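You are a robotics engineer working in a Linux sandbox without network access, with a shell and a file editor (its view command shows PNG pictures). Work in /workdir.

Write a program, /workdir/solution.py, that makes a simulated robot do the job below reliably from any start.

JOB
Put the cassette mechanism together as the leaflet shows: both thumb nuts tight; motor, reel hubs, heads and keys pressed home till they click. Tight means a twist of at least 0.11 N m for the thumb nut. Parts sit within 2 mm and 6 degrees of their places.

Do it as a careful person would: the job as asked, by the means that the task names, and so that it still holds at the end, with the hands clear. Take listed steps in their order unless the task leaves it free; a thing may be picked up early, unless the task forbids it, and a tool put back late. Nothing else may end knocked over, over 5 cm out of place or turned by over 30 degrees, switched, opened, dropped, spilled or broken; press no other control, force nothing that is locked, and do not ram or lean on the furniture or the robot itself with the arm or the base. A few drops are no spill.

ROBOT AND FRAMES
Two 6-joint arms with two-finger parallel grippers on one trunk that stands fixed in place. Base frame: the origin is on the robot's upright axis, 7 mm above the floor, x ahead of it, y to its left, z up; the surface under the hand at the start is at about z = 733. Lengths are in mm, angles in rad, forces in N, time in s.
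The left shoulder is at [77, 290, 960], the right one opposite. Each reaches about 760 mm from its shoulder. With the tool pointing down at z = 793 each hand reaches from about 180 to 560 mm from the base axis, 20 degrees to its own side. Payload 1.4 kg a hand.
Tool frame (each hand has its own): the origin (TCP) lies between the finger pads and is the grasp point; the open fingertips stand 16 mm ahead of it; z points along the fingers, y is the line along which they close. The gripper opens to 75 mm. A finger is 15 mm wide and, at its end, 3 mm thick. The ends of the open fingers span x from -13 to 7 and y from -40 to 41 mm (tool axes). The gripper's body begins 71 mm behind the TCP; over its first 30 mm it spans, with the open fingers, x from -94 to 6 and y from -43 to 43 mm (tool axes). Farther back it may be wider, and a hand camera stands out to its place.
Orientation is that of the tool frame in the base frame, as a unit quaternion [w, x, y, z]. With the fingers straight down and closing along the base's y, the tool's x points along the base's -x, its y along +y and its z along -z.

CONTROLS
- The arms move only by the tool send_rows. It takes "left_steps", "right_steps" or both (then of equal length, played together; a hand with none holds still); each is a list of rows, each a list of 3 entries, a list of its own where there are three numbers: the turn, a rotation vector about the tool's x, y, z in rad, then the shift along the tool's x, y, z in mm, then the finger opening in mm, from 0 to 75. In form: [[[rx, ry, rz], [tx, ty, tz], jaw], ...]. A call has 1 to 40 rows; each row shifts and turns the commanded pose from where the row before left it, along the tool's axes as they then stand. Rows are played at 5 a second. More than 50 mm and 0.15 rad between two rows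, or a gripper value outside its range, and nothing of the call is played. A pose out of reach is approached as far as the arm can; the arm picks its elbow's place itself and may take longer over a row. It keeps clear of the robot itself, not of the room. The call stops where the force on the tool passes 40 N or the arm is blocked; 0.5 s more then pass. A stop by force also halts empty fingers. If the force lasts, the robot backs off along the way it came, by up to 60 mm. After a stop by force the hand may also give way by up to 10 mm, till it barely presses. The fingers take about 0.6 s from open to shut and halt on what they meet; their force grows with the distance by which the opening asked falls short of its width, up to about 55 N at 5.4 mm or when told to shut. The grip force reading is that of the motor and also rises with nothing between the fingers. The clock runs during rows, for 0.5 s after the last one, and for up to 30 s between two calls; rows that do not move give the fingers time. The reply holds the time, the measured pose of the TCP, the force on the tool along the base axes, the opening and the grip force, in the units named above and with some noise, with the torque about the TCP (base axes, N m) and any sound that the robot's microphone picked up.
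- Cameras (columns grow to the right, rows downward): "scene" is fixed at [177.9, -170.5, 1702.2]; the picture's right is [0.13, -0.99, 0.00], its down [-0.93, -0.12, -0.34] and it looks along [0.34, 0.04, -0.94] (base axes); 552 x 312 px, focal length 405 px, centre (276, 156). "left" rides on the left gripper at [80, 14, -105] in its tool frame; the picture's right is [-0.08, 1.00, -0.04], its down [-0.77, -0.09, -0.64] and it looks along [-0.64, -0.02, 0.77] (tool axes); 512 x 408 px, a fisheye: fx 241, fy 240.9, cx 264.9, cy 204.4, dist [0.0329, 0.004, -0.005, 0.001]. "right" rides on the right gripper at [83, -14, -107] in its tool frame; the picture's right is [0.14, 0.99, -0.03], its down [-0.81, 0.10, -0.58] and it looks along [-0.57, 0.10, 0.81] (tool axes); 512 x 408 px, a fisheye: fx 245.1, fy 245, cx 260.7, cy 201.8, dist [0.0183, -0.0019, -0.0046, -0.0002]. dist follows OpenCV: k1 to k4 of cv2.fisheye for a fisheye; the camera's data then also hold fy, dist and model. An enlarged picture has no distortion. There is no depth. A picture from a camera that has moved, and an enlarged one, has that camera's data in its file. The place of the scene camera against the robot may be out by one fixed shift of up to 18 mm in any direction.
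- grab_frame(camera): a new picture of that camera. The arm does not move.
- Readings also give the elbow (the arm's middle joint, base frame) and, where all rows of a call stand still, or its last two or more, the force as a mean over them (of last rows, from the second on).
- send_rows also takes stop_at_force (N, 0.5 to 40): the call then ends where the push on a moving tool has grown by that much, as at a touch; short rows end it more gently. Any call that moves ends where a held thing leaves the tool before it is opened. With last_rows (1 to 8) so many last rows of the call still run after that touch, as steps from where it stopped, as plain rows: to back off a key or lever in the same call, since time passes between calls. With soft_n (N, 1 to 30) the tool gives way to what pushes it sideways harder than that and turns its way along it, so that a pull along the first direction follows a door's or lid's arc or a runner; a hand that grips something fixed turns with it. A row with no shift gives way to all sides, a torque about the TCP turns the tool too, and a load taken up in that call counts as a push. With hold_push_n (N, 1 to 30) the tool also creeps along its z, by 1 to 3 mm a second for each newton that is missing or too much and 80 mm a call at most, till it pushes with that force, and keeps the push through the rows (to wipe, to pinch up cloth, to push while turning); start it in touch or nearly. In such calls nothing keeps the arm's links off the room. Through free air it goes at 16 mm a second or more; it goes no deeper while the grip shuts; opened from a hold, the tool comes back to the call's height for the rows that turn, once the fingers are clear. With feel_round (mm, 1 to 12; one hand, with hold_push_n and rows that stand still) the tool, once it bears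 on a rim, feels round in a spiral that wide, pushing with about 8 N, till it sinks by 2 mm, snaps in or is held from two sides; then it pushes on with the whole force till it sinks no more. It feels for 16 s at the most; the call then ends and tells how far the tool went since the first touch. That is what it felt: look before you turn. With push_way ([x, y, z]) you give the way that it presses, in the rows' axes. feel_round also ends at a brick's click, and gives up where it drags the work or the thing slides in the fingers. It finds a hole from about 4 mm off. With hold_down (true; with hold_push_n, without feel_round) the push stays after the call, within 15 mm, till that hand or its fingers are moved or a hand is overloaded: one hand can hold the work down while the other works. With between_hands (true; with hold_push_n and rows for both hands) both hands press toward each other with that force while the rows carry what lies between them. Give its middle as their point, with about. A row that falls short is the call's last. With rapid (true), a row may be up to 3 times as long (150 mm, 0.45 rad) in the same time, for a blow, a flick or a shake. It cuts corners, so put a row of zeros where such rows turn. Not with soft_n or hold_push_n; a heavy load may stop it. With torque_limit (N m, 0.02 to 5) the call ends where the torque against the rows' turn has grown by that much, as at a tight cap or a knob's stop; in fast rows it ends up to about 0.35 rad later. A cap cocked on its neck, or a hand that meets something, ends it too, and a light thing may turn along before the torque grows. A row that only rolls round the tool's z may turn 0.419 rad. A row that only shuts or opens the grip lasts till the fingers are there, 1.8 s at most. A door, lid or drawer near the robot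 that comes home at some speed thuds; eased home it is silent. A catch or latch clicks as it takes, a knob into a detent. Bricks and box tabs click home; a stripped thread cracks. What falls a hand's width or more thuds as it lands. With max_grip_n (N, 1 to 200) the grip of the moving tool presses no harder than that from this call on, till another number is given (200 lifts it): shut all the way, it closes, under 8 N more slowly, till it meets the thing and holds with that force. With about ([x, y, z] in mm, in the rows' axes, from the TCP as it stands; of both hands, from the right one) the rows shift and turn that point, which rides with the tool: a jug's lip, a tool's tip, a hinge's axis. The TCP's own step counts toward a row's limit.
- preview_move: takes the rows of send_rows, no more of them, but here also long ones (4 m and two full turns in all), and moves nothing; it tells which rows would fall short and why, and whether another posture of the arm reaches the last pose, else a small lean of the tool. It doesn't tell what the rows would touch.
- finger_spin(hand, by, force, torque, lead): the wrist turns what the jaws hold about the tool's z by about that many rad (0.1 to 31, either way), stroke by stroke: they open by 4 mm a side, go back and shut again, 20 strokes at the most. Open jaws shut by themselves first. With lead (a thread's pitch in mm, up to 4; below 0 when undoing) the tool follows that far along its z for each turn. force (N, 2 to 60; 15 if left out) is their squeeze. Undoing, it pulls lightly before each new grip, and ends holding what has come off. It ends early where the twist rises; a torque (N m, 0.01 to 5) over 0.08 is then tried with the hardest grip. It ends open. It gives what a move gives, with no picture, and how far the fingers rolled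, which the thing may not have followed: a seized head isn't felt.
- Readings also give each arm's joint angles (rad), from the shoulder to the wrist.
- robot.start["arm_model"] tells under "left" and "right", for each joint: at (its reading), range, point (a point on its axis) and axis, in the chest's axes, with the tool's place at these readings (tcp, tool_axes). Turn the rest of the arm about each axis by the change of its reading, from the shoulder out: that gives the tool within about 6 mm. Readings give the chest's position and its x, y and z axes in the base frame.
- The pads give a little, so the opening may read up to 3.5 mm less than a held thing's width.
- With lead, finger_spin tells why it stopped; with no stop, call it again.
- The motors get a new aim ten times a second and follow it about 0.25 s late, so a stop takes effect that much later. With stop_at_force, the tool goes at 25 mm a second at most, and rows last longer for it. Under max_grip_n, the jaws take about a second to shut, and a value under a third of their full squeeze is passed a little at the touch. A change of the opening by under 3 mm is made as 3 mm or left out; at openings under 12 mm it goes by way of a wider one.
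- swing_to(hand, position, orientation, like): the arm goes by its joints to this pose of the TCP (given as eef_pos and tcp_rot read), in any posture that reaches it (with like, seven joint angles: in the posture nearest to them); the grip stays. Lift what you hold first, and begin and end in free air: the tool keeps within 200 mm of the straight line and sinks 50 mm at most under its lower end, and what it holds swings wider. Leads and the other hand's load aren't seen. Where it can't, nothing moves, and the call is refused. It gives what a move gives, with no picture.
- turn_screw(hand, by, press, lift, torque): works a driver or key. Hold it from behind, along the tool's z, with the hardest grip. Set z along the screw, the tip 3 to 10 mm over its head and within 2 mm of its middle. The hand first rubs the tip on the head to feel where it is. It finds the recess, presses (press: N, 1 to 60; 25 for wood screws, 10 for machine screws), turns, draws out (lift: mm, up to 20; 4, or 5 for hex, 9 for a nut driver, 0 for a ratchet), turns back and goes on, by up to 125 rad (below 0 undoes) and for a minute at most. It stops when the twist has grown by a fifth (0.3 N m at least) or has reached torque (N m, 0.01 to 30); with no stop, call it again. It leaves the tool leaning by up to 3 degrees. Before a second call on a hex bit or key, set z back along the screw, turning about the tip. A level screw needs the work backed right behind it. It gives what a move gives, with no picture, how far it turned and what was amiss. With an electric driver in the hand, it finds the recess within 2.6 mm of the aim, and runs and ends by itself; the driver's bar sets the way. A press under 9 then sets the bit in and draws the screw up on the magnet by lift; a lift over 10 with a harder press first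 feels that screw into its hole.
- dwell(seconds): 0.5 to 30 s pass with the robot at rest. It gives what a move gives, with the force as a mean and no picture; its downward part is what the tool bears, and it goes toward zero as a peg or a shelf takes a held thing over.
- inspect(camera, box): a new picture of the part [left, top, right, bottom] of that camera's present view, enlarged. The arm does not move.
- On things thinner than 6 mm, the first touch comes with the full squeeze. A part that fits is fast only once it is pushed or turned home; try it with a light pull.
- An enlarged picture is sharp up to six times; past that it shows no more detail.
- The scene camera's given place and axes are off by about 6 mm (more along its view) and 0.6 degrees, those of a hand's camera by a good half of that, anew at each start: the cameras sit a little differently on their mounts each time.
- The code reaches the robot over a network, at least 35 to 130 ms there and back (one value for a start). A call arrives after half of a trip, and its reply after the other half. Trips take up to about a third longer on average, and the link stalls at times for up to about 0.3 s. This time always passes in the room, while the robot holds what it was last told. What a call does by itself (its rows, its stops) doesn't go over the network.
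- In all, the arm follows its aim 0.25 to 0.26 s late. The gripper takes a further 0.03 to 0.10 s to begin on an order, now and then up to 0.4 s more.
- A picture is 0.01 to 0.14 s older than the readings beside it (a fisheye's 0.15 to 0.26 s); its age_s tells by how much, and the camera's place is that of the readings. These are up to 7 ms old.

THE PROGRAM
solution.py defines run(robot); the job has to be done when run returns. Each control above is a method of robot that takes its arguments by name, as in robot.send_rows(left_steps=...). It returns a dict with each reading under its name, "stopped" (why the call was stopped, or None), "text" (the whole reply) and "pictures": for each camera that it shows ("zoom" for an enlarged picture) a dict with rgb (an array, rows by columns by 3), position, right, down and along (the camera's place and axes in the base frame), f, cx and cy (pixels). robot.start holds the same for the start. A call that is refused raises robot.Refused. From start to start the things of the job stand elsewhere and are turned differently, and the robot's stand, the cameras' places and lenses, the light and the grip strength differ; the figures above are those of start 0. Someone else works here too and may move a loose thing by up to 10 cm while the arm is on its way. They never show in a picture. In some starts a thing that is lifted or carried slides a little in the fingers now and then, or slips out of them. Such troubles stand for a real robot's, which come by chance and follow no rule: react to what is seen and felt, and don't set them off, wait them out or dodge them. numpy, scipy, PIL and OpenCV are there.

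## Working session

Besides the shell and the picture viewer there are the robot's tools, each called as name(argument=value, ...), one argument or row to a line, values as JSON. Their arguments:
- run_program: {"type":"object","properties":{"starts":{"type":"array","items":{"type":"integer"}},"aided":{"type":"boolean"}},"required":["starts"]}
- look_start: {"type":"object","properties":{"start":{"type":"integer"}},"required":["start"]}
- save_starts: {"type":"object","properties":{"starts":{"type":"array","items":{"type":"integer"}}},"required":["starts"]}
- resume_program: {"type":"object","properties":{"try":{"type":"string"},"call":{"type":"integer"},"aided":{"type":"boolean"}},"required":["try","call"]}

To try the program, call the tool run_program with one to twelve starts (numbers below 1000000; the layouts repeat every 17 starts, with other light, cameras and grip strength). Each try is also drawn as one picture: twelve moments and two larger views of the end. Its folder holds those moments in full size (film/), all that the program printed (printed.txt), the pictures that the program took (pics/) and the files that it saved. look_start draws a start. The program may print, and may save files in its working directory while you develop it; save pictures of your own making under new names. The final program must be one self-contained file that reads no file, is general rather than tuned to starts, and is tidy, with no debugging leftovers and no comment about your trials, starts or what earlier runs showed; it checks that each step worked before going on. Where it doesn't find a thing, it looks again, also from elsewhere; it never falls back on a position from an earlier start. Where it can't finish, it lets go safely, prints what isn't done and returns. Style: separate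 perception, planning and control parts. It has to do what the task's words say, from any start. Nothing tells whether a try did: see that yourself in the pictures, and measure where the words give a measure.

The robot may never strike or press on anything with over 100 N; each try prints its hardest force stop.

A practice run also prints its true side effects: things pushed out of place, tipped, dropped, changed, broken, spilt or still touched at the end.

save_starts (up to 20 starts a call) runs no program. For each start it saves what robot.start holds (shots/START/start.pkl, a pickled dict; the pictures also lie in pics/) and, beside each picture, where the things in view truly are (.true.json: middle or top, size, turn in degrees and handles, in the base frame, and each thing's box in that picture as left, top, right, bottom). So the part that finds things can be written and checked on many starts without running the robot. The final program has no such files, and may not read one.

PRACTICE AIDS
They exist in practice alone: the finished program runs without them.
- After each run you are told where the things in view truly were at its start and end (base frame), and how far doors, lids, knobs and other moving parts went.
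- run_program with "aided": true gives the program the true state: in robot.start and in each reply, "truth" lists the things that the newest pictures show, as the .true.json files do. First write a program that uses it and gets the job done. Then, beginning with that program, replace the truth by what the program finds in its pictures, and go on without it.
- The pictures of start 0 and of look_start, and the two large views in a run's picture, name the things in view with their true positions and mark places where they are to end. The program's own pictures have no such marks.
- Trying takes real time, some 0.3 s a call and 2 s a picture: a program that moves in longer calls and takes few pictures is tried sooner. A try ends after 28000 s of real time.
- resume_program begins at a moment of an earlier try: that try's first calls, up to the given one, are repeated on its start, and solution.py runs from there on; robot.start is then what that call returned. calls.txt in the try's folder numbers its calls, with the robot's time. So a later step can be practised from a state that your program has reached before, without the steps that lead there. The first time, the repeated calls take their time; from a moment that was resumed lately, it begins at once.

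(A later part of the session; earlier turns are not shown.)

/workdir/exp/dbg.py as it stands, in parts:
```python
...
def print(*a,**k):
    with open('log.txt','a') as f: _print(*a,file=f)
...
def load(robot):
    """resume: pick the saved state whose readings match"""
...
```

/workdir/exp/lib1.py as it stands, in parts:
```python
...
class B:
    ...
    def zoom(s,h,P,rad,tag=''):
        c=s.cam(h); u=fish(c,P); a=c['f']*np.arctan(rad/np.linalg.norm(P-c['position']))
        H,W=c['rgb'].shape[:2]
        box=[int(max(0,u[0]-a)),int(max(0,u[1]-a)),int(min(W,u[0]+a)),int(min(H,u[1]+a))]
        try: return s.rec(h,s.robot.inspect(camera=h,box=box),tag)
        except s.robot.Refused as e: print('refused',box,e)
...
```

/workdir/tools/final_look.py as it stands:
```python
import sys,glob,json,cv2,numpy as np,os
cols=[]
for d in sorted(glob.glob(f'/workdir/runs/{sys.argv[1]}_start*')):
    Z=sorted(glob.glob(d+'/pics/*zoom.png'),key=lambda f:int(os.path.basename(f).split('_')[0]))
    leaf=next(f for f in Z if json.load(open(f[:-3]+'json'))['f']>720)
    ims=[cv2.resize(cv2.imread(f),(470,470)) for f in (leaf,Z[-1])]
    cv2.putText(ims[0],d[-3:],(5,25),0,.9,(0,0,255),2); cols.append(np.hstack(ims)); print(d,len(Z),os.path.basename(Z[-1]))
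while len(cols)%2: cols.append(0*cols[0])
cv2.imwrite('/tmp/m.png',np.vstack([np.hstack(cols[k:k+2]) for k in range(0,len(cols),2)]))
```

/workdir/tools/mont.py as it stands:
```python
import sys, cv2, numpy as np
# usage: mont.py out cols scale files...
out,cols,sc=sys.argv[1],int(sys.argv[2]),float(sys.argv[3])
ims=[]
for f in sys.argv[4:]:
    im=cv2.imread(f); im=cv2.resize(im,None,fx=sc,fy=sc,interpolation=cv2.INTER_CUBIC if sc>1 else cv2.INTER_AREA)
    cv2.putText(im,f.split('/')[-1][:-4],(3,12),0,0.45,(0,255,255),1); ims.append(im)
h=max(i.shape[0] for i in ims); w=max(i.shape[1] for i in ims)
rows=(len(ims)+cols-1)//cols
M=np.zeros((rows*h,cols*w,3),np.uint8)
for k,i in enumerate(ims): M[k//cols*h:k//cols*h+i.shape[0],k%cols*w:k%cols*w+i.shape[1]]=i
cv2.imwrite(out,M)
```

run_program(
  starts=[318,319,320,321,322],
)

```text
start 318: the program ran to its end; ended at 2222 s after 1092 calls; force stops 0; side effects: none; picture: runs/054_start318/film.png
truly, at the start (base frame, mm): flywheel middle [263.0, -13.0, 758.0], turned 39.0 degrees; idler gear middle [280.0, -84.0, 758.0], turned -42.0 degrees; cam gear middle [524.0, 163.0, 758.0], turned -130.0 degrees; reel gear middle [522.0, 102.0, 758.0], turned -143.0 degrees; reel gear middle [438.0, 227.0, 749.0], turned -44.0 degrees; deck plate middle [324.0, 87.0, 765.0], turned 85.0 degrees; pinch roller middle [533.0, -239.0, 748.0], turned -125.0 degrees; drive motor middle [261.0, -208.0, 765.0], turned 81.0 degrees; thumb nut middle [489.0, -3.0, 757.0], turned 175.0 degrees; reel hub middle [460.0, -320.0, 758.0], turned -19.0 degrees; thumb nut middle [473.0, -508.0, 749.0], turned 65.0 degrees; reel hub middle [513.0, -401.0, 750.0], turned -56.0 degrees; play head middle [253.0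, -493.0, 749.0], turned -167.0 degrees; erase head middle [290.0, -489.0, 748.0], turned -168.0 degrees; record key cap middle [308.0, -161.0, 758.0], turned 66.0 degrees; wind key cap middle [499.0, -322.0, 758.0], turned 161.0 degrees
truly, at the end (base frame, mm): flywheel middle [403.0, -188.0, 766.0], turned -124.0 degrees; idler gear middle [421.0, -158.0, 767.0], turned -144.0 degrees; cam gear middle [404.0, -75.0, 769.0], turned -170.0 degrees; reel gear middle [430.0, -133.0, 768.0], turned -178.0 degrees; reel gear middle [429.0, -94.0, 769.0], turned 99.0 degrees; deck plate middle [425.0, -111.0, 780.0], turned -88.0 degrees; pinch roller middle [382.0, -142.0, 774.0], turned -128.0 degrees; drive motor middle [450.0, -198.0, 773.0], turned -24.0 degrees; thumb nut middle [436.0, -62.0, 784.0], turned -19.0 degrees; reel hub middle [430.0, -133.0, 784.0], turned 2.0 degrees; thumb nut middle [445.0, -160.0, 781.0], turned 91.0 degrees; reel hub middle [429.0, -94.0, 785.0], turned 1.0 degrees; play head middle [381.0, -114.0, 773.0], turned -89.0 degrees; erase head middle [381.0, -87.0, 774.0], turned -89.0 degrees; record key cap middle [349.0, -73.0, 773.0], turned 91.0 degrees; wind key cap middle [350.0, -98.0, 773.0], turned -89.0 degrees
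reel gear: fitted
reel gear: fitted
idler gear: fitted
cam gear: fitted
motor: fitted
flywheel: fitted
deck plate: fitted
thumb nut: fitted
thumb nut: fitted
reel hub: fitted
reel hub: fitted
erase head: fitted
play head: the right arm was stopped: out of reach; trying again
play head: the right arm was stopped: out of reach; trying again
play head: the chassis can't be made out; trying again
play head: fitted
pinch roller: fitted
stop key: fitted
play key: fitted
wind key: the wind key isn't where it was; trying again
wind key: fitted
record key: fitted

start 319: the program ran to its end; ended at 1858 s after 922 calls; force stops 0; side effects: none; picture: runs/054_start319/film.png
truly, at the start (base frame, mm): flywheel middle [529.0, 85.0, 748.0], turned -7.0 degrees; idler gear middle [345.0, -406.0, 748.0], turned 94.0 degrees; cam gear middle [504.0, 223.0, 748.0], turned 68.0 degrees; reel gear middle [387.0, 239.0, 748.0], turned -17.0 degrees; reel gear middle [541.0, -79.0, 748.0], turned -174.0 degrees; deck plate middle [351.0, 140.0, 755.0], turned 81.0 degrees; pinch roller middle [201.0, -356.0, 738.0], turned -60.0 degrees; drive motor middle [448.0, -246.0, 755.0], turned 70.0 degrees; thumb nut middle [430.0, -310.0, 747.0], turned 14.0 degrees; reel hub middle [399.0, -356.0, 748.0], turned -19.0 degrees; thumb nut middle [401.0, -461.0, 739.0], turned -180.0 degrees; reel hub middle [498.0, 134.0, 748.0], turned 99.0 degrees; play head middle [296.0, -357.0, 747.0], turned -2.0 degrees; erase head middle [517.0, -406.0, 738.0], turned 40.0 degrees; record key cap middle [263.0, 1.0, 744.0], turned -10.0 degrees; play key cap middle [447.0, -461.0, 739.0], turned -5.0 degrees
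truly, at the end (base frame, mm): flywheel middle [416.0, -150.0, 755.0], turned -31.0 degrees; idler gear middle [439.0, -123.0, 755.0], turned -154.0 degrees; cam gear middle [436.0, -37.0, 755.0], turned 22.0 degrees; reel gear middle [452.0, -99.0, 755.0], turned 102.0 degrees; reel gear middle [458.0, -60.0, 755.0], turned -174.0 degrees; deck plate middle [451.0, -76.0, 767.0], turned -98.0 degrees; pinch roller middle [403.0, -100.0, 762.0], turned -63.0 degrees; drive motor middle [461.0, -168.0, 763.0], turned 107.0 degrees; thumb nut middle [470.0, -29.0, 769.0], turned 32.0 degrees; reel hub middle [452.0, -99.0, 771.0], turned 173.0 degrees; thumb nut middle [463.0, -128.0, 769.0], turned -111.0 degrees; reel hub middle [458.0, -60.0, 771.0], turned 86.0 degrees; play head middle [407.0, -72.0, 760.0], turned -98.0 degrees; erase head middle [411.0, -45.0, 760.0], turned -98.0 degrees; record key cap middle [382.0, -25.0, 758.0], turned 82.0 degrees; play key cap middle [378.0, -51.0, 758.0], turned -99.0 degrees
reel gear: fitted
reel gear: fitted
idler gear: fitted
cam gear: fitted
motor: fitted
flywheel: fitted
deck plate: fitted
thumb nut: fitted
thumb nut: fitted
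reel hub: fitted
reel hub: fitted
erase head: fitted
play head: fitted
pinch roller: fitted
stop key: fitted
wind key: fitted
play key: fitted
record key: fitted

start 320: the program ran to its end; ended at 1824 s after 915 calls; force stops 0; side effects: none; picture: runs/054_start320/film.png
truly, at the start (base frame, mm): flywheel middle [537.0, 138.0, 752.0], turned -104.0 degrees; idler gear middle [442.0, -374.0, 752.0], turned 12.0 degrees; cam gear middle [323.0, 227.0, 752.0], turned 89.0 degrees; reel gear middle [529.0, 13.0, 752.0], turned 173.0 degrees; reel gear middle [577.0, 214.0, 752.0], turned 164.0 degrees; deck plate middle [366.0, 194.0, 760.0], turned 74.0 degrees; pinch roller middle [236.0, -225.0, 751.0], turned -22.0 degrees; drive motor middle [275.0, -62.0, 760.0], turned 104.0 degrees; thumb nut middle [466.0, 211.0, 751.0], turned 68.0 degrees; reel hub middle [496.0, -110.0, 753.0], turned -108.0 degrees; thumb nut middle [205.0, -227.0, 751.0], turned -132.0 degrees; reel hub middle [292.0, -287.0, 753.0], turned -50.0 degrees; play head middle [306.0, -254.0, 751.0], turned -26.0 degrees; erase head middle [270.0, 3.0, 750.0], turned -179.0 degrees; record key cap middle [328.0, -161.0, 752.0], turned 170.0 degrees; wind key cap middle [307.0, -365.0, 752.0], turned -173.0 degrees
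truly, at the end (base frame, mm): flywheel middle [397.0, -117.0, 760.0], turned -114.0 degrees; idler gear middle [424.0, -91.0, 760.0], turned 18.0 degrees; cam gear middle [428.0, -1.0, 760.0], turned 156.0 degrees; reel gear middle [449.0, -27.0, 760.0], turned 156.0 degrees; reel gear middle [439.0, -68.0, 760.0], turned 130.0 degrees; deck plate middle [441.0, -43.0, 772.0], turned -103.0 degrees; pinch roller middle [388.0, -65.0, 766.0], turned -95.0 degrees; drive motor middle [443.0, -140.0, 768.0], turned -59.0 degrees; thumb nut middle [448.0, -99.0, 775.0], turned 42.0 degrees; reel hub middle [449.0, -27.0, 777.0], turned -90.0 degrees; thumb nut middle [464.0, 4.0, 775.0], turned 14.0 degrees; reel hub middle [439.0, -68.0, 777.0], turned -119.0 degrees; play head middle [395.0, -36.0, 765.0], turned -102.0 degrees; erase head middle [401.0, -7.0, 764.0], turned -100.0 degrees; record key cap middle [372.0, 16.0, 763.0], turned -103.0 degrees; wind key cap middle [366.0, -11.0, 763.0], turned -103.0 degrees
reel gear: fitted
reel gear: fitted
idler gear: fitted
cam gear: fitted
motor: fitted
flywheel: fitted
deck plate: fitted
thumb nut: fitted
thumb nut: fitted
reel hub: fitted
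reel hub: fitted
erase head: fitted
play head: fitted
pinch roller: fitted
stop key: fitted
play key: fitted
wind key: fitted
record key: fitted

start 321: the program ran to its end; ended at 2391 s after 1072 calls; force stops 0; side effects: none; picture: runs/054_start321/film.png
truly, at the start (base frame, mm): flywheel middle [525.0, 346.0, 757.0], turned -142.0 degrees; idler gear middle [522.0, 76.0, 760.0], turned -154.0 degrees; cam gear middle [490.0, 251.0, 760.0], turned 177.0 degrees; reel gear middle [434.0, 300.0, 760.0], turned 103.0 degrees; reel gear middle [373.0, 340.0, 760.0], turned 59.0 degrees; deck plate middle [303.0, 220.0, 768.0], turned 106.0 degrees; pinch roller middle [517.0, -345.0, 750.0], turned 17.0 degrees; drive motor middle [527.0, 200.0, 768.0], turned 69.0 degrees; thumb nut middle [397.0, -327.0, 759.0], turned -70.0 degrees; reel hub middle [375.0, -260.0, 761.0], turned 121.0 degrees; thumb nut middle [339.0, -74.0, 759.0], turned 165.0 degrees; reel hub middle [606.0, -253.0, 751.0], turned -45.0 degrees; play head middle [570.0, 5.0, 751.0], turned 159.0 degrees; erase head middle [555.0, -327.0, 758.0], turned -76.0 degrees; record key cap middle [544.0, -151.0, 760.0], turned 120.0 degrees; wind key cap middle [330.0, -21.0, 760.0], turned 64.0 degrees
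truly, at the end (base frame, mm): flywheel middle [442.0, -52.0, 768.0], turned 180.0 degrees; idler gear middle [458.0, -19.0, 768.0], turned -152.0 degrees; cam gear middle [431.0, 65.0, 768.0], turned -141.0 degrees; reel gear middle [464.0, 8.0, 768.0], turned 74.0 degrees; reel gear middle [458.0, 48.0, 768.0], turned 60.0 degrees; deck plate middle [457.0, 31.0, 780.0], turned -82.0 degrees; pinch roller middle [416.0, -7.0, 774.0], turned 85.0 degrees; drive motor middle [492.0, -57.0, 775.0], turned 47.0 degrees; thumb nut middle [483.0, -17.0, 782.0], turned 108.0 degrees; reel hub middle [459.0, 48.0, 784.0], turned -37.0 degrees; thumb nut middle [462.0, 82.0, 782.0], turned -146.0 degrees; reel hub middle [464.0, 8.0, 784.0], turned -56.0 degrees; play head middle [412.0, 22.0, 772.0], turned -83.0 degrees; erase head middle [408.0, 50.0, 772.0], turned -84.0 degrees; record key cap middle [374.0, 61.0, 771.0], turned -83.0 degrees; wind key cap middle [377.0, 34.0, 771.0], turned -83.0 degrees
reel gear: fitted
reel gear: fitted
idler gear: fitted
cam gear: fitted
motor: fitted
flywheel: the left arm was stopped: stopped in row 5 (left hand): the held thing left the tool; the commanded pose is now the measured one; trying again
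flywheel: fitted
deck plate: fitted
thumb nut: fitted
thumb nut: fitted
reel hub: fitted
reel hub: fitted
erase head: fitted
play head: the play head isn't where it was; trying again
play head: fitted
pinch roller: fitted
stop key: fitted
play key: fitted
wind key: fitted
record key: fitted

start 322: the program ran to its end; ended at 2247 s after 1030 calls; force stops 0; side effects: none; picture: runs/054_start322/film.png
truly, at the start (base frame, mm): flywheel middle [442.0, -128.0, 746.0], turned -107.0 degrees; idler gear middle [564.0, 146.0, 746.0], turned 164.0 degrees; cam gear middle [394.0, 74.0, 746.0], turned 105.0 degrees; reel gear middle [324.0, 31.0, 746.0], turned -131.0 degrees; reel gear middle [422.0, 365.0, 746.0], turned 60.0 degrees; deck plate middle [310.0, 130.0, 754.0], turned 128.0 degrees; drive motor middle [438.0, -20.0, 754.0], turned -104.0 degrees; thumb nut middle [649.0, -303.0, 745.0], turned -98.0 degrees; reel hub middle [678.0, -5.0, 747.0], turned -179.0 degrees; thumb nut middle [644.0, -372.0, 736.0], turned -19.0 degrees; reel hub middle [557.0, -261.0, 747.0], turned 135.0 degrees; play head middle [333.0, 181.0, 745.0], turned 98.0 degrees; erase head middle [638.0, -145.0, 744.0], turned 170.0 degrees; record key cap middle [726.0, -203.0, 746.0], turned 178.0 degrees; play key cap middle [747.0, -78.0, 746.0], turned 26.0 degrees; wind key cap middle [496.0, -157.0, 746.0], turned 108.0 degrees
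truly, at the end (base frame, mm): flywheel middle [577.0, -27.0, 754.0], turned -143.0 degrees; idler gear middle [574.0, 10.0, 754.0], turned 155.0 degrees; cam gear middle [506.0, 69.0, 754.0], turned 151.0 degrees; reel gear middle [565.0, 36.0, 754.0], turned -130.0 degrees; reel gear middle [539.0, 69.0, 754.0], turned 91.0 degrees; deck plate middle [547.0, 52.0, 766.0], turned -52.0 degrees; pinch roller middle [530.0, -2.0, 760.0], turned 124.0 degrees; drive motor middle [623.0, -6.0, 762.0], turned -95.0 degrees; thumb nut middle [595.0, 24.0, 769.0], turned 91.0 degrees; reel hub middle [565.0, 36.0, 771.0], turned 172.0 degrees; thumb nut middle [524.0, 101.0, 769.0], turned -127.0 degrees; reel hub middle [539.0, 69.0, 771.0], turned 160.0 degrees; play head middle [512.0, 21.0, 759.0], turned -52.0 degrees; erase head middle [494.0, 44.0, 759.0], turned -51.0 degrees; record key cap middle [458.0, 36.0, 757.0], turned -52.0 degrees; play key cap middle [475.0, 14.0, 757.0], turned -52.0 degrees
reel gear: fitted
reel gear: fitted
idler gear: fitted
cam gear: fitted
motor: fitted
flywheel: fitted
deck plate: fitted
thumb nut: the thumb nut isn't where it was; trying again
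thumb nut: fitted
thumb nut: fitted
reel hub: fitted
reel hub: fitted
erase head: fitted
play head: fitted
pinch roller: fitted
stop key: fitted
wind key: fitted
play key: fitted
record key: fitted
```

```bash
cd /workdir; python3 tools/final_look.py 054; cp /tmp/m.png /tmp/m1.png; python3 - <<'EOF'
import glob,json,os,numpy as np
d='/workdir/runs/054_start318'
Z=sorted(glob.glob(d+'/pics/*zoom.json'),key=lambda f:int(os.path.basename(f).split('_')[0]))
out=[]
for f in Z:
    n=int(os.path.basename(f).split('_')[0])
    if 690<n<1010:
        p=json.load(open(f)); R=np.array([p['right'],p['down'],p['along']]).T
        ray=R@[(256-p['cx'])/p['f'],(256-p['cy'])/p['f'],1]; e=np.array(p['position'])
        out.append(f"{n}:{e.round().astype(int).tolist()}>{(e+ray*(775-e[2])/ray[2]).round()[:2].astype(int).tolist()}f{round(p['f'])}".replace(' ',''))
print(' '.join(out))
EOF
```

```text
/workdir/runs/054_start318 322 1160_zoom.png
/workdir/runs/054_start319 294 985_zoom.png
/workdir/runs/054_start320 280 975_zoom.png
/workdir/runs/054_start321 317 1139_zoom.png
/workdir/runs/054_start322 300 1096_zoom.png
691:[340,-192,903]>[464,-118]f1406 692:[340,-192,903]>[406,-155]f299 695:[340,-191,890]>[449,-126]f1406 696:[340,-191,890]>[398,-159]f299 704:[339,-192,916]>[443,-129]f1380 705:[339,-192,916]>[403,-156]f318 709:[275,-507,912]>[282,-500]f1400 712:[277,-507,895]>[281,-500]f1392 715:[277,-507,915]>[283,-498]f1408 719:[387,-240,791]>[407,451]f1392 720:[387,-240,791]>[392,-189]f301 722:[387,-239,788]>[400,294]f1408 723:[387,-239,788]>[390,-198]f301 726:[386,-240,787]>[397,139]f1408 727:[386,-240,787]>[389,-204]f301 734:[385,-239,789]>[397,94]f1408 735:[385,-240,789]>[389,-199]f301 745:[382,-240,820]>[393,-84]f1272 746:[382,-240,820]>[394,-119]f307 748:[129,-479,944]>[236,-507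]f1338 753:[272,-484,918]>[249,-509]f1398 755:[269,-485,903]>[247,-509]f1414 758:[269,-484,928]>[242,-510]f1400 766:[252,-384,907]>[417,-416]f1182 770:[362,-398,932]>[407,-411]f1410 772:[362,-399,910]>[405,-410]f1394 774:[361,-399,909]>[405,-410]f1410 777:[361,-398,937]>[415,-413]f1394 780:[231,-102,791]>[2685,-164]f1412 781:[231,-102,791]>[285,-105]f304 783:[226,-103,788]>[1675,-138]f1412 784:[226,-103,788]>[268,-105]f304 787:[226,-101,786]>[1184,-123]f1412 788:[226,-101,786]>[261,-103]f302 803:[226,-62,898]>[392,-102]f1284 805:[329,-185,946]>[387,-111]f1226 807:[329,-50,914]>[385,-104]f878 811:[290,-143,900]>[365,-114]f1427 814:[294,-140,898]>[364,-114]f1420 817:[297,-151,896]>[364,-116]f1435 821:[298,-150,896]>[364,-115]f1412 825:[298,-151,915]>[373,-110]f1414 833:[412,-296,955]>[427,-400]f1249 837:[382,-417,925]>[416,-416]f1412 839:[374,-419,906]>[414,-415]f1410 842:[375,-420,931]>[422,-414]f1410 845:[231,-102,792]>[1566,-134]f1394 846:[231,-102,792]>[285,-104]f301 853:[227,-101,788]>[1109,-125]f1410 854:[227,-101,788]>[269,-103]f301 858:[228,-103,788]>[1106,-123]f1410 859:[228,-103,788]>[270,-105]f306 862:[226,-101,787]>[1447,-132]f1410 863:[226,-101,787]>[264,-103]f306 866:[227,-102,788]>[1083,-123]f1394 867:[227,-102,788]>[269,-103]f301 870:[227,-102,787]>[675,-113]f1410 871:[227,-101,787]>[264,-103]f301 885:[252,-383,906]>[416,-413]f1182 890:[281,-375,798]>[388,-404]f1332 893:[277,-376,779]>[344,-392]f1398 896:[275,-375,804]>[694,-483]f1396 904:[223,-396,955]>[294,-376]f1140 908:[282,-378,927]>[301,-377]f1396 910:[280,-378,908]>[298,-377]f1396 912:[281,-379,908]>[299,-376]f1412 915:[282,-379,933]>[303,-375]f1410 918:[386,-265,794]>[401,228]f1394 919:[386,-265,795]>[392,-206]f298 929:[358,-156,1008]>[396,-131]f341 931:[413,-294,960]>[447,-393]f1230 933:[326,-534,890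]>[429,-426]f1179 938:[368,-557,788]>[393,-496]f1340 940:[369,-560,768]>[328,-675]f1400 942:[373,-560,768]>[330,-687]f1396 945:[372,-558,791]>[472,-262]f1416 948:[358,-123,938]>[380,-112]f1416 949:[358,-123,938]>[373,-60]f298 952:[365,-120,936]>[380,-111]f1416 953:[365,-120,936]>[373,-60]f298 956:[364,-120,935]>[379,-112]f1416 957:[364,-120,935]>[372,-61]f298 964:[363,-118,932]>[380,-112]f1416 965:[363,-118,932]>[373,-63]f298 973:[363,-116,932]>[380,-112]f1416 974:[363,-116,932]>[373,-63]f298 978:[364,-117,965]>[381,-109]f1410 979:[364,-117,965]>[375,-61]f336 983:[284,-122,909]>[376,-105]f1398 985:[286,-115,900]>[379,-103]f1418 995:[285,-114,929]>[378,-103]f1376 996:[285,-114,929]>[336,-111]f328 1000:[427,-255,873]>[511,-241]f1376 1002:[430,-253,852]>[509,-240]f1394 1004:[429,-253,853]>[510,-239]f1400 1007:[428,-253,871]>[524,-237]f1400
```

View /tmp/m1.png

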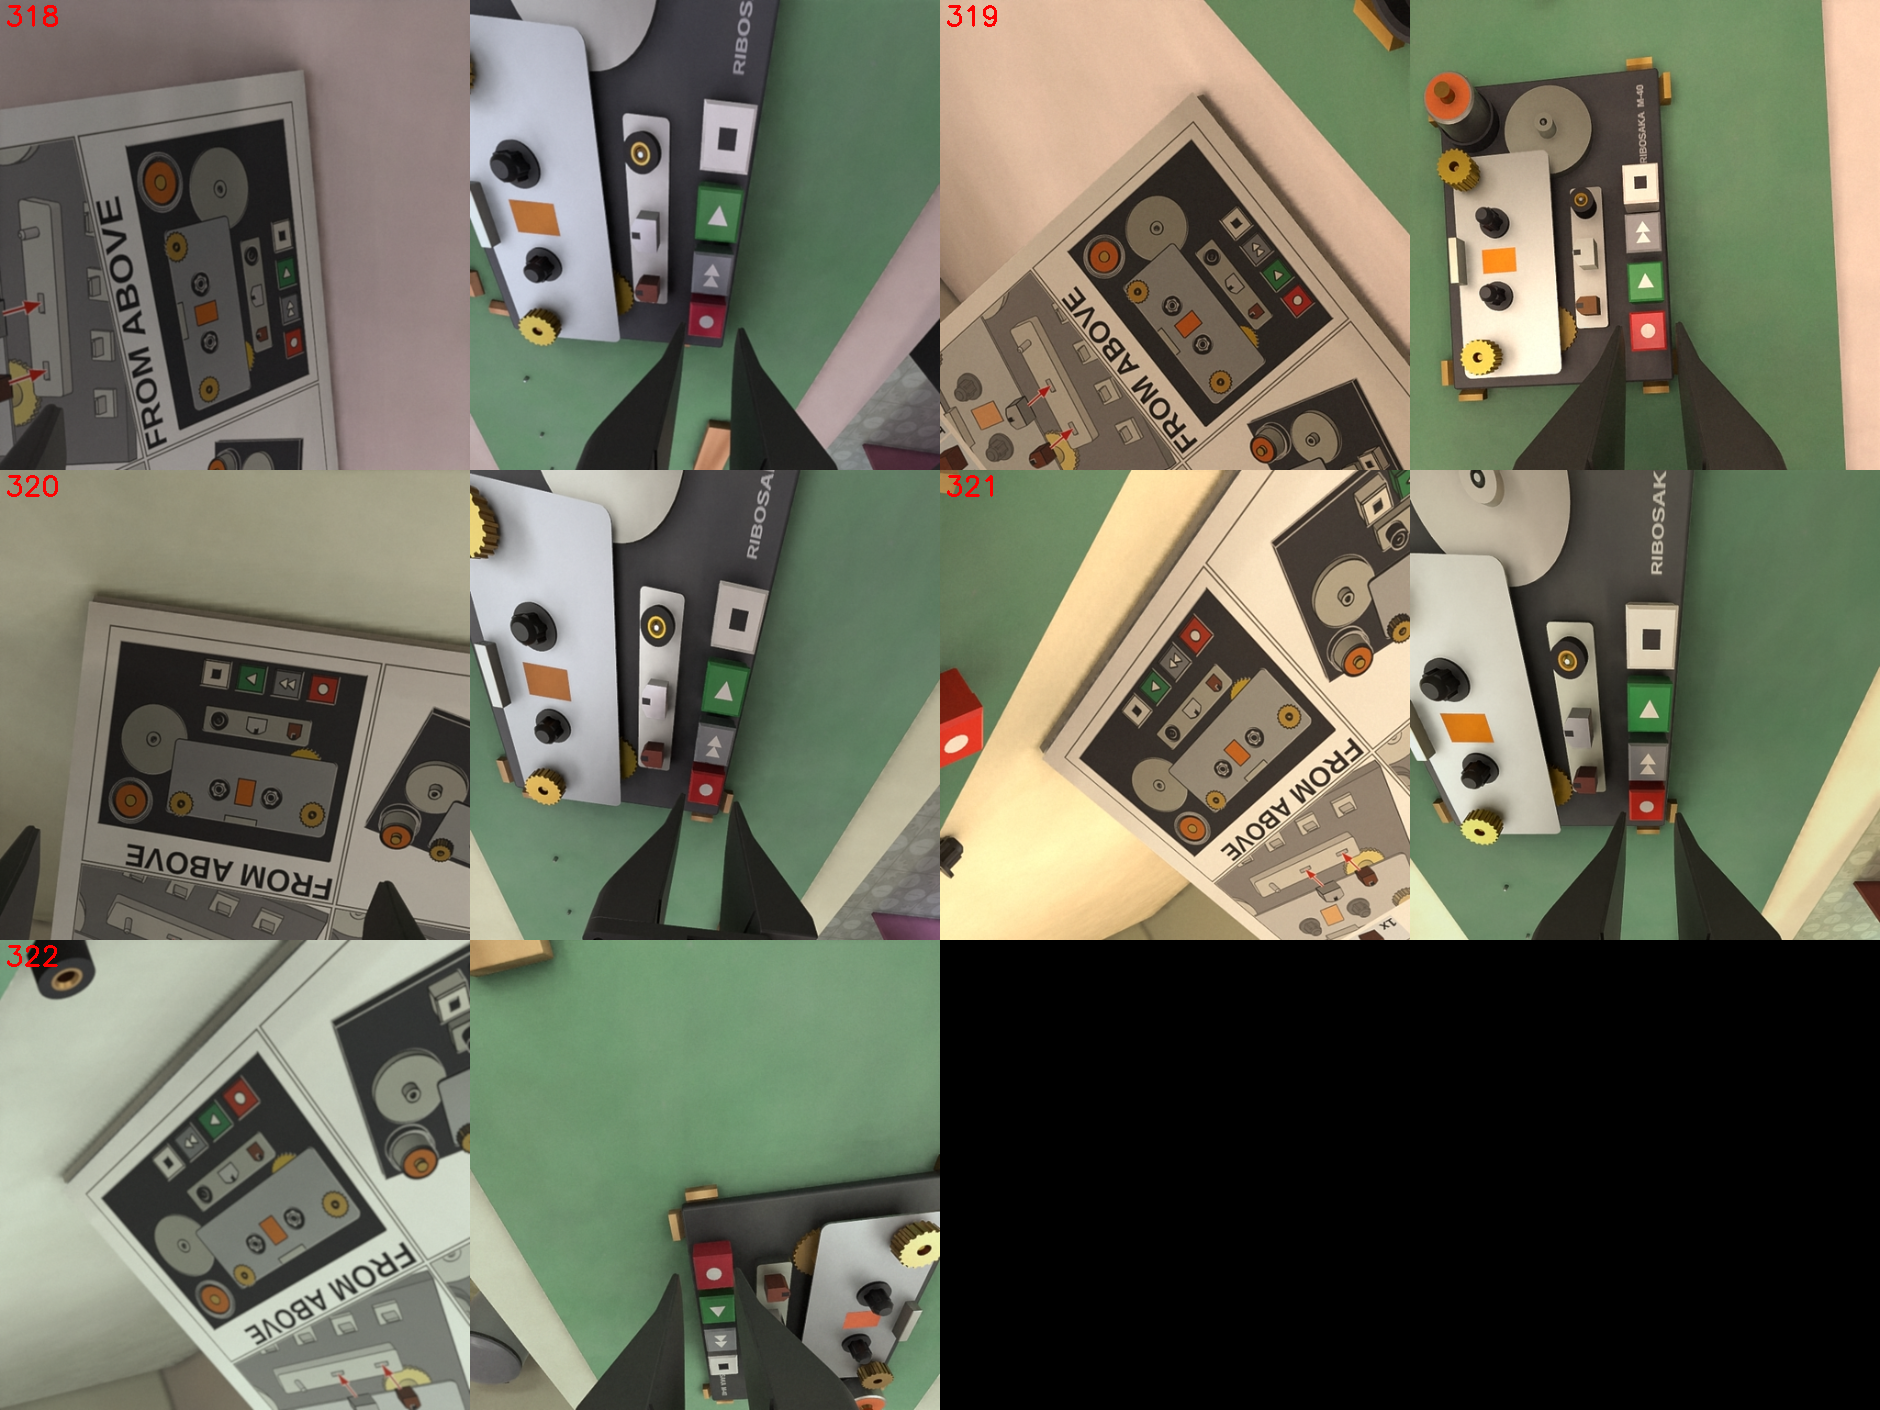

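```bash
cd /workdir; P=runs/054_start318/pics; python3 tools/mont.py /tmp/m.png 4 0.8 $P/805_zoom.png $P/846_zoom.png $P/858_zoom.png $P/862_zoom.png $P/866_zoom.png $P/870_zoom.png $P/871_zoom.png $P/929_zoom.png; awk '$1>=780 && $1<=835' runs/054_start318/calls.txt | awk '{printf "%s:%s:%s ",$1,$2,substr($4,1,1)}'
```

```text
780:1691.3:s 781:1694.1:s 782:1694.1:i 783:1694.3:i 784:1697.7:s 785:1700.0:s 786:1702.4:s 787:1704.8:s 788:1707.2:s 789:1707.3:i 790:1707.4:i 791:1710.8:s 792:1713.2:s 793:1715.6:s 794:1715.6:i 795:1715.8:i 796:1719.3:s 797:1721.6:s 798:1721.7:i 799:1721.9:i 800:1725.2:s 801:1727.6:s 802:1727.7:i 803:1727.8:i 804:1729.4:s 805:1732.2:s 806:1732.3:i 807:1732.4:i 808:1735.2:s 809:1736.4:s 810:1738.4:s 811:1739.8:s 812:1740.9:s 813:1742.5:s 814:1748.2:s 815:1750.9:s 816:1752.3:s 817:1753.5:s 818:1754.5:s 819:1756.5:s 820:1760.7:s 821:1760.8:i 822:1792.1:s 823:1794.4:s 824:1797.2:s 825:1797.2:i 826:1800.6:s 827:1804.0:s 828:1804.0:i 829:1805.3:s 830:1807.1:s 831:1807.2:i 832:1811.1:s 833:1813.9:s 834:1815.5:s 835:1816.6:s 
```

View /tmp/m.png

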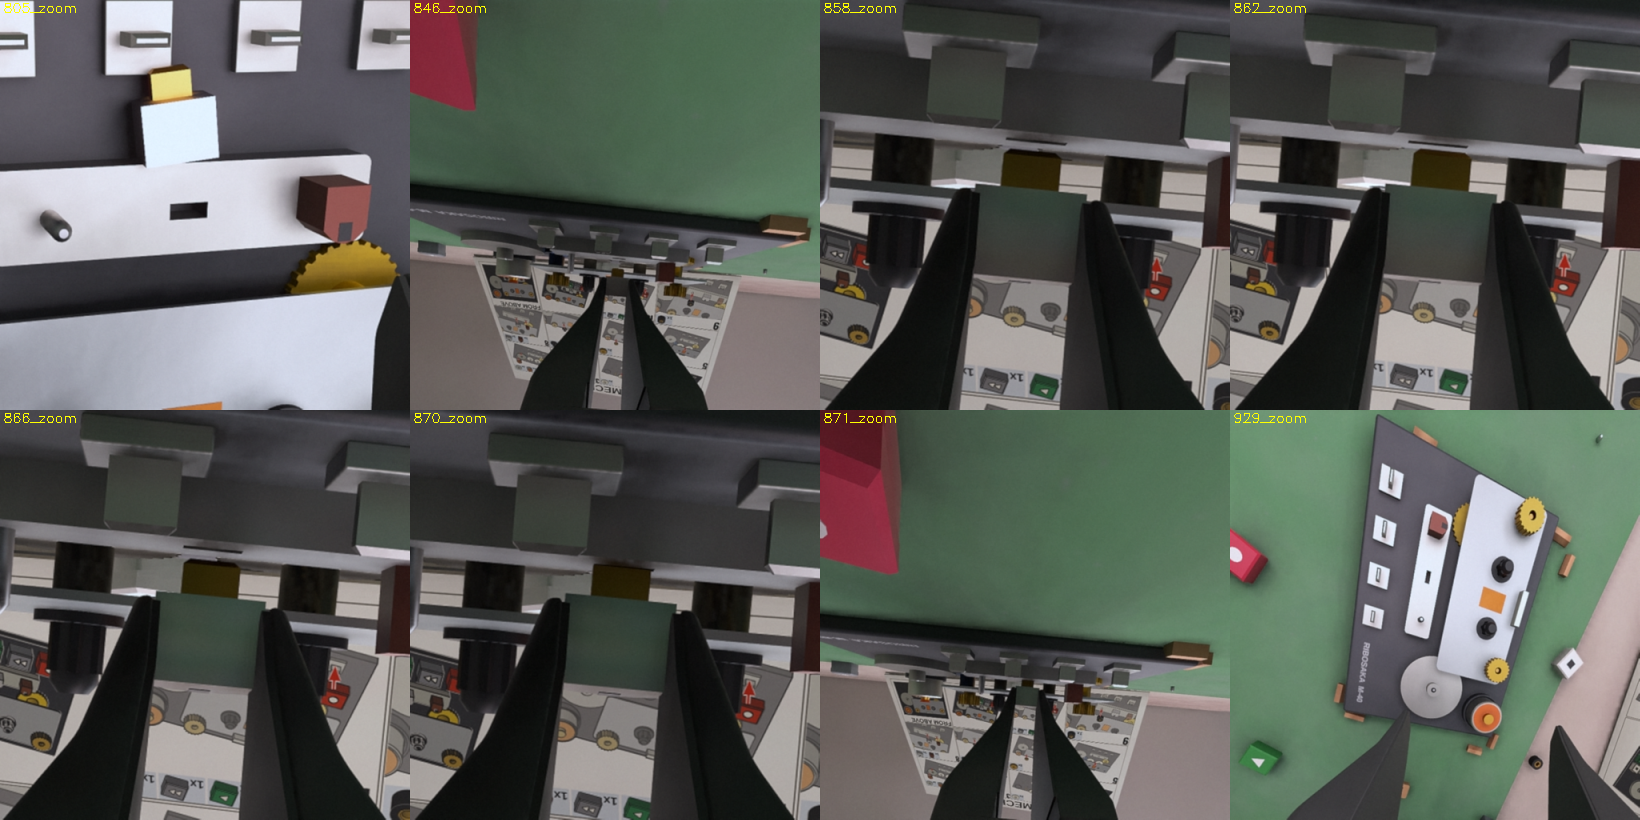

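```bash
cd /workdir && for r in 052_start306 053_start317 054_start322; do cmp solution.py runs/$r/solution.py && echo "same as $r"; done; grep -n -E "^(import|from) " solution.py; grep -c -E "open\(|pickle|truth|imwrite|imread" solution.py
```

```text
same as 052_start306
same as 053_start317
same as 054_start322
9:import contextlib
10:import copy
11:import itertools
12:from collections import Counter, namedtuple
14:import cv2
15:import numpy as np
16:from scipy.optimize import least_squares
17:from scipy.spatial import cKDTree
18:from scipy.spatial.transform import Rotation
0
```

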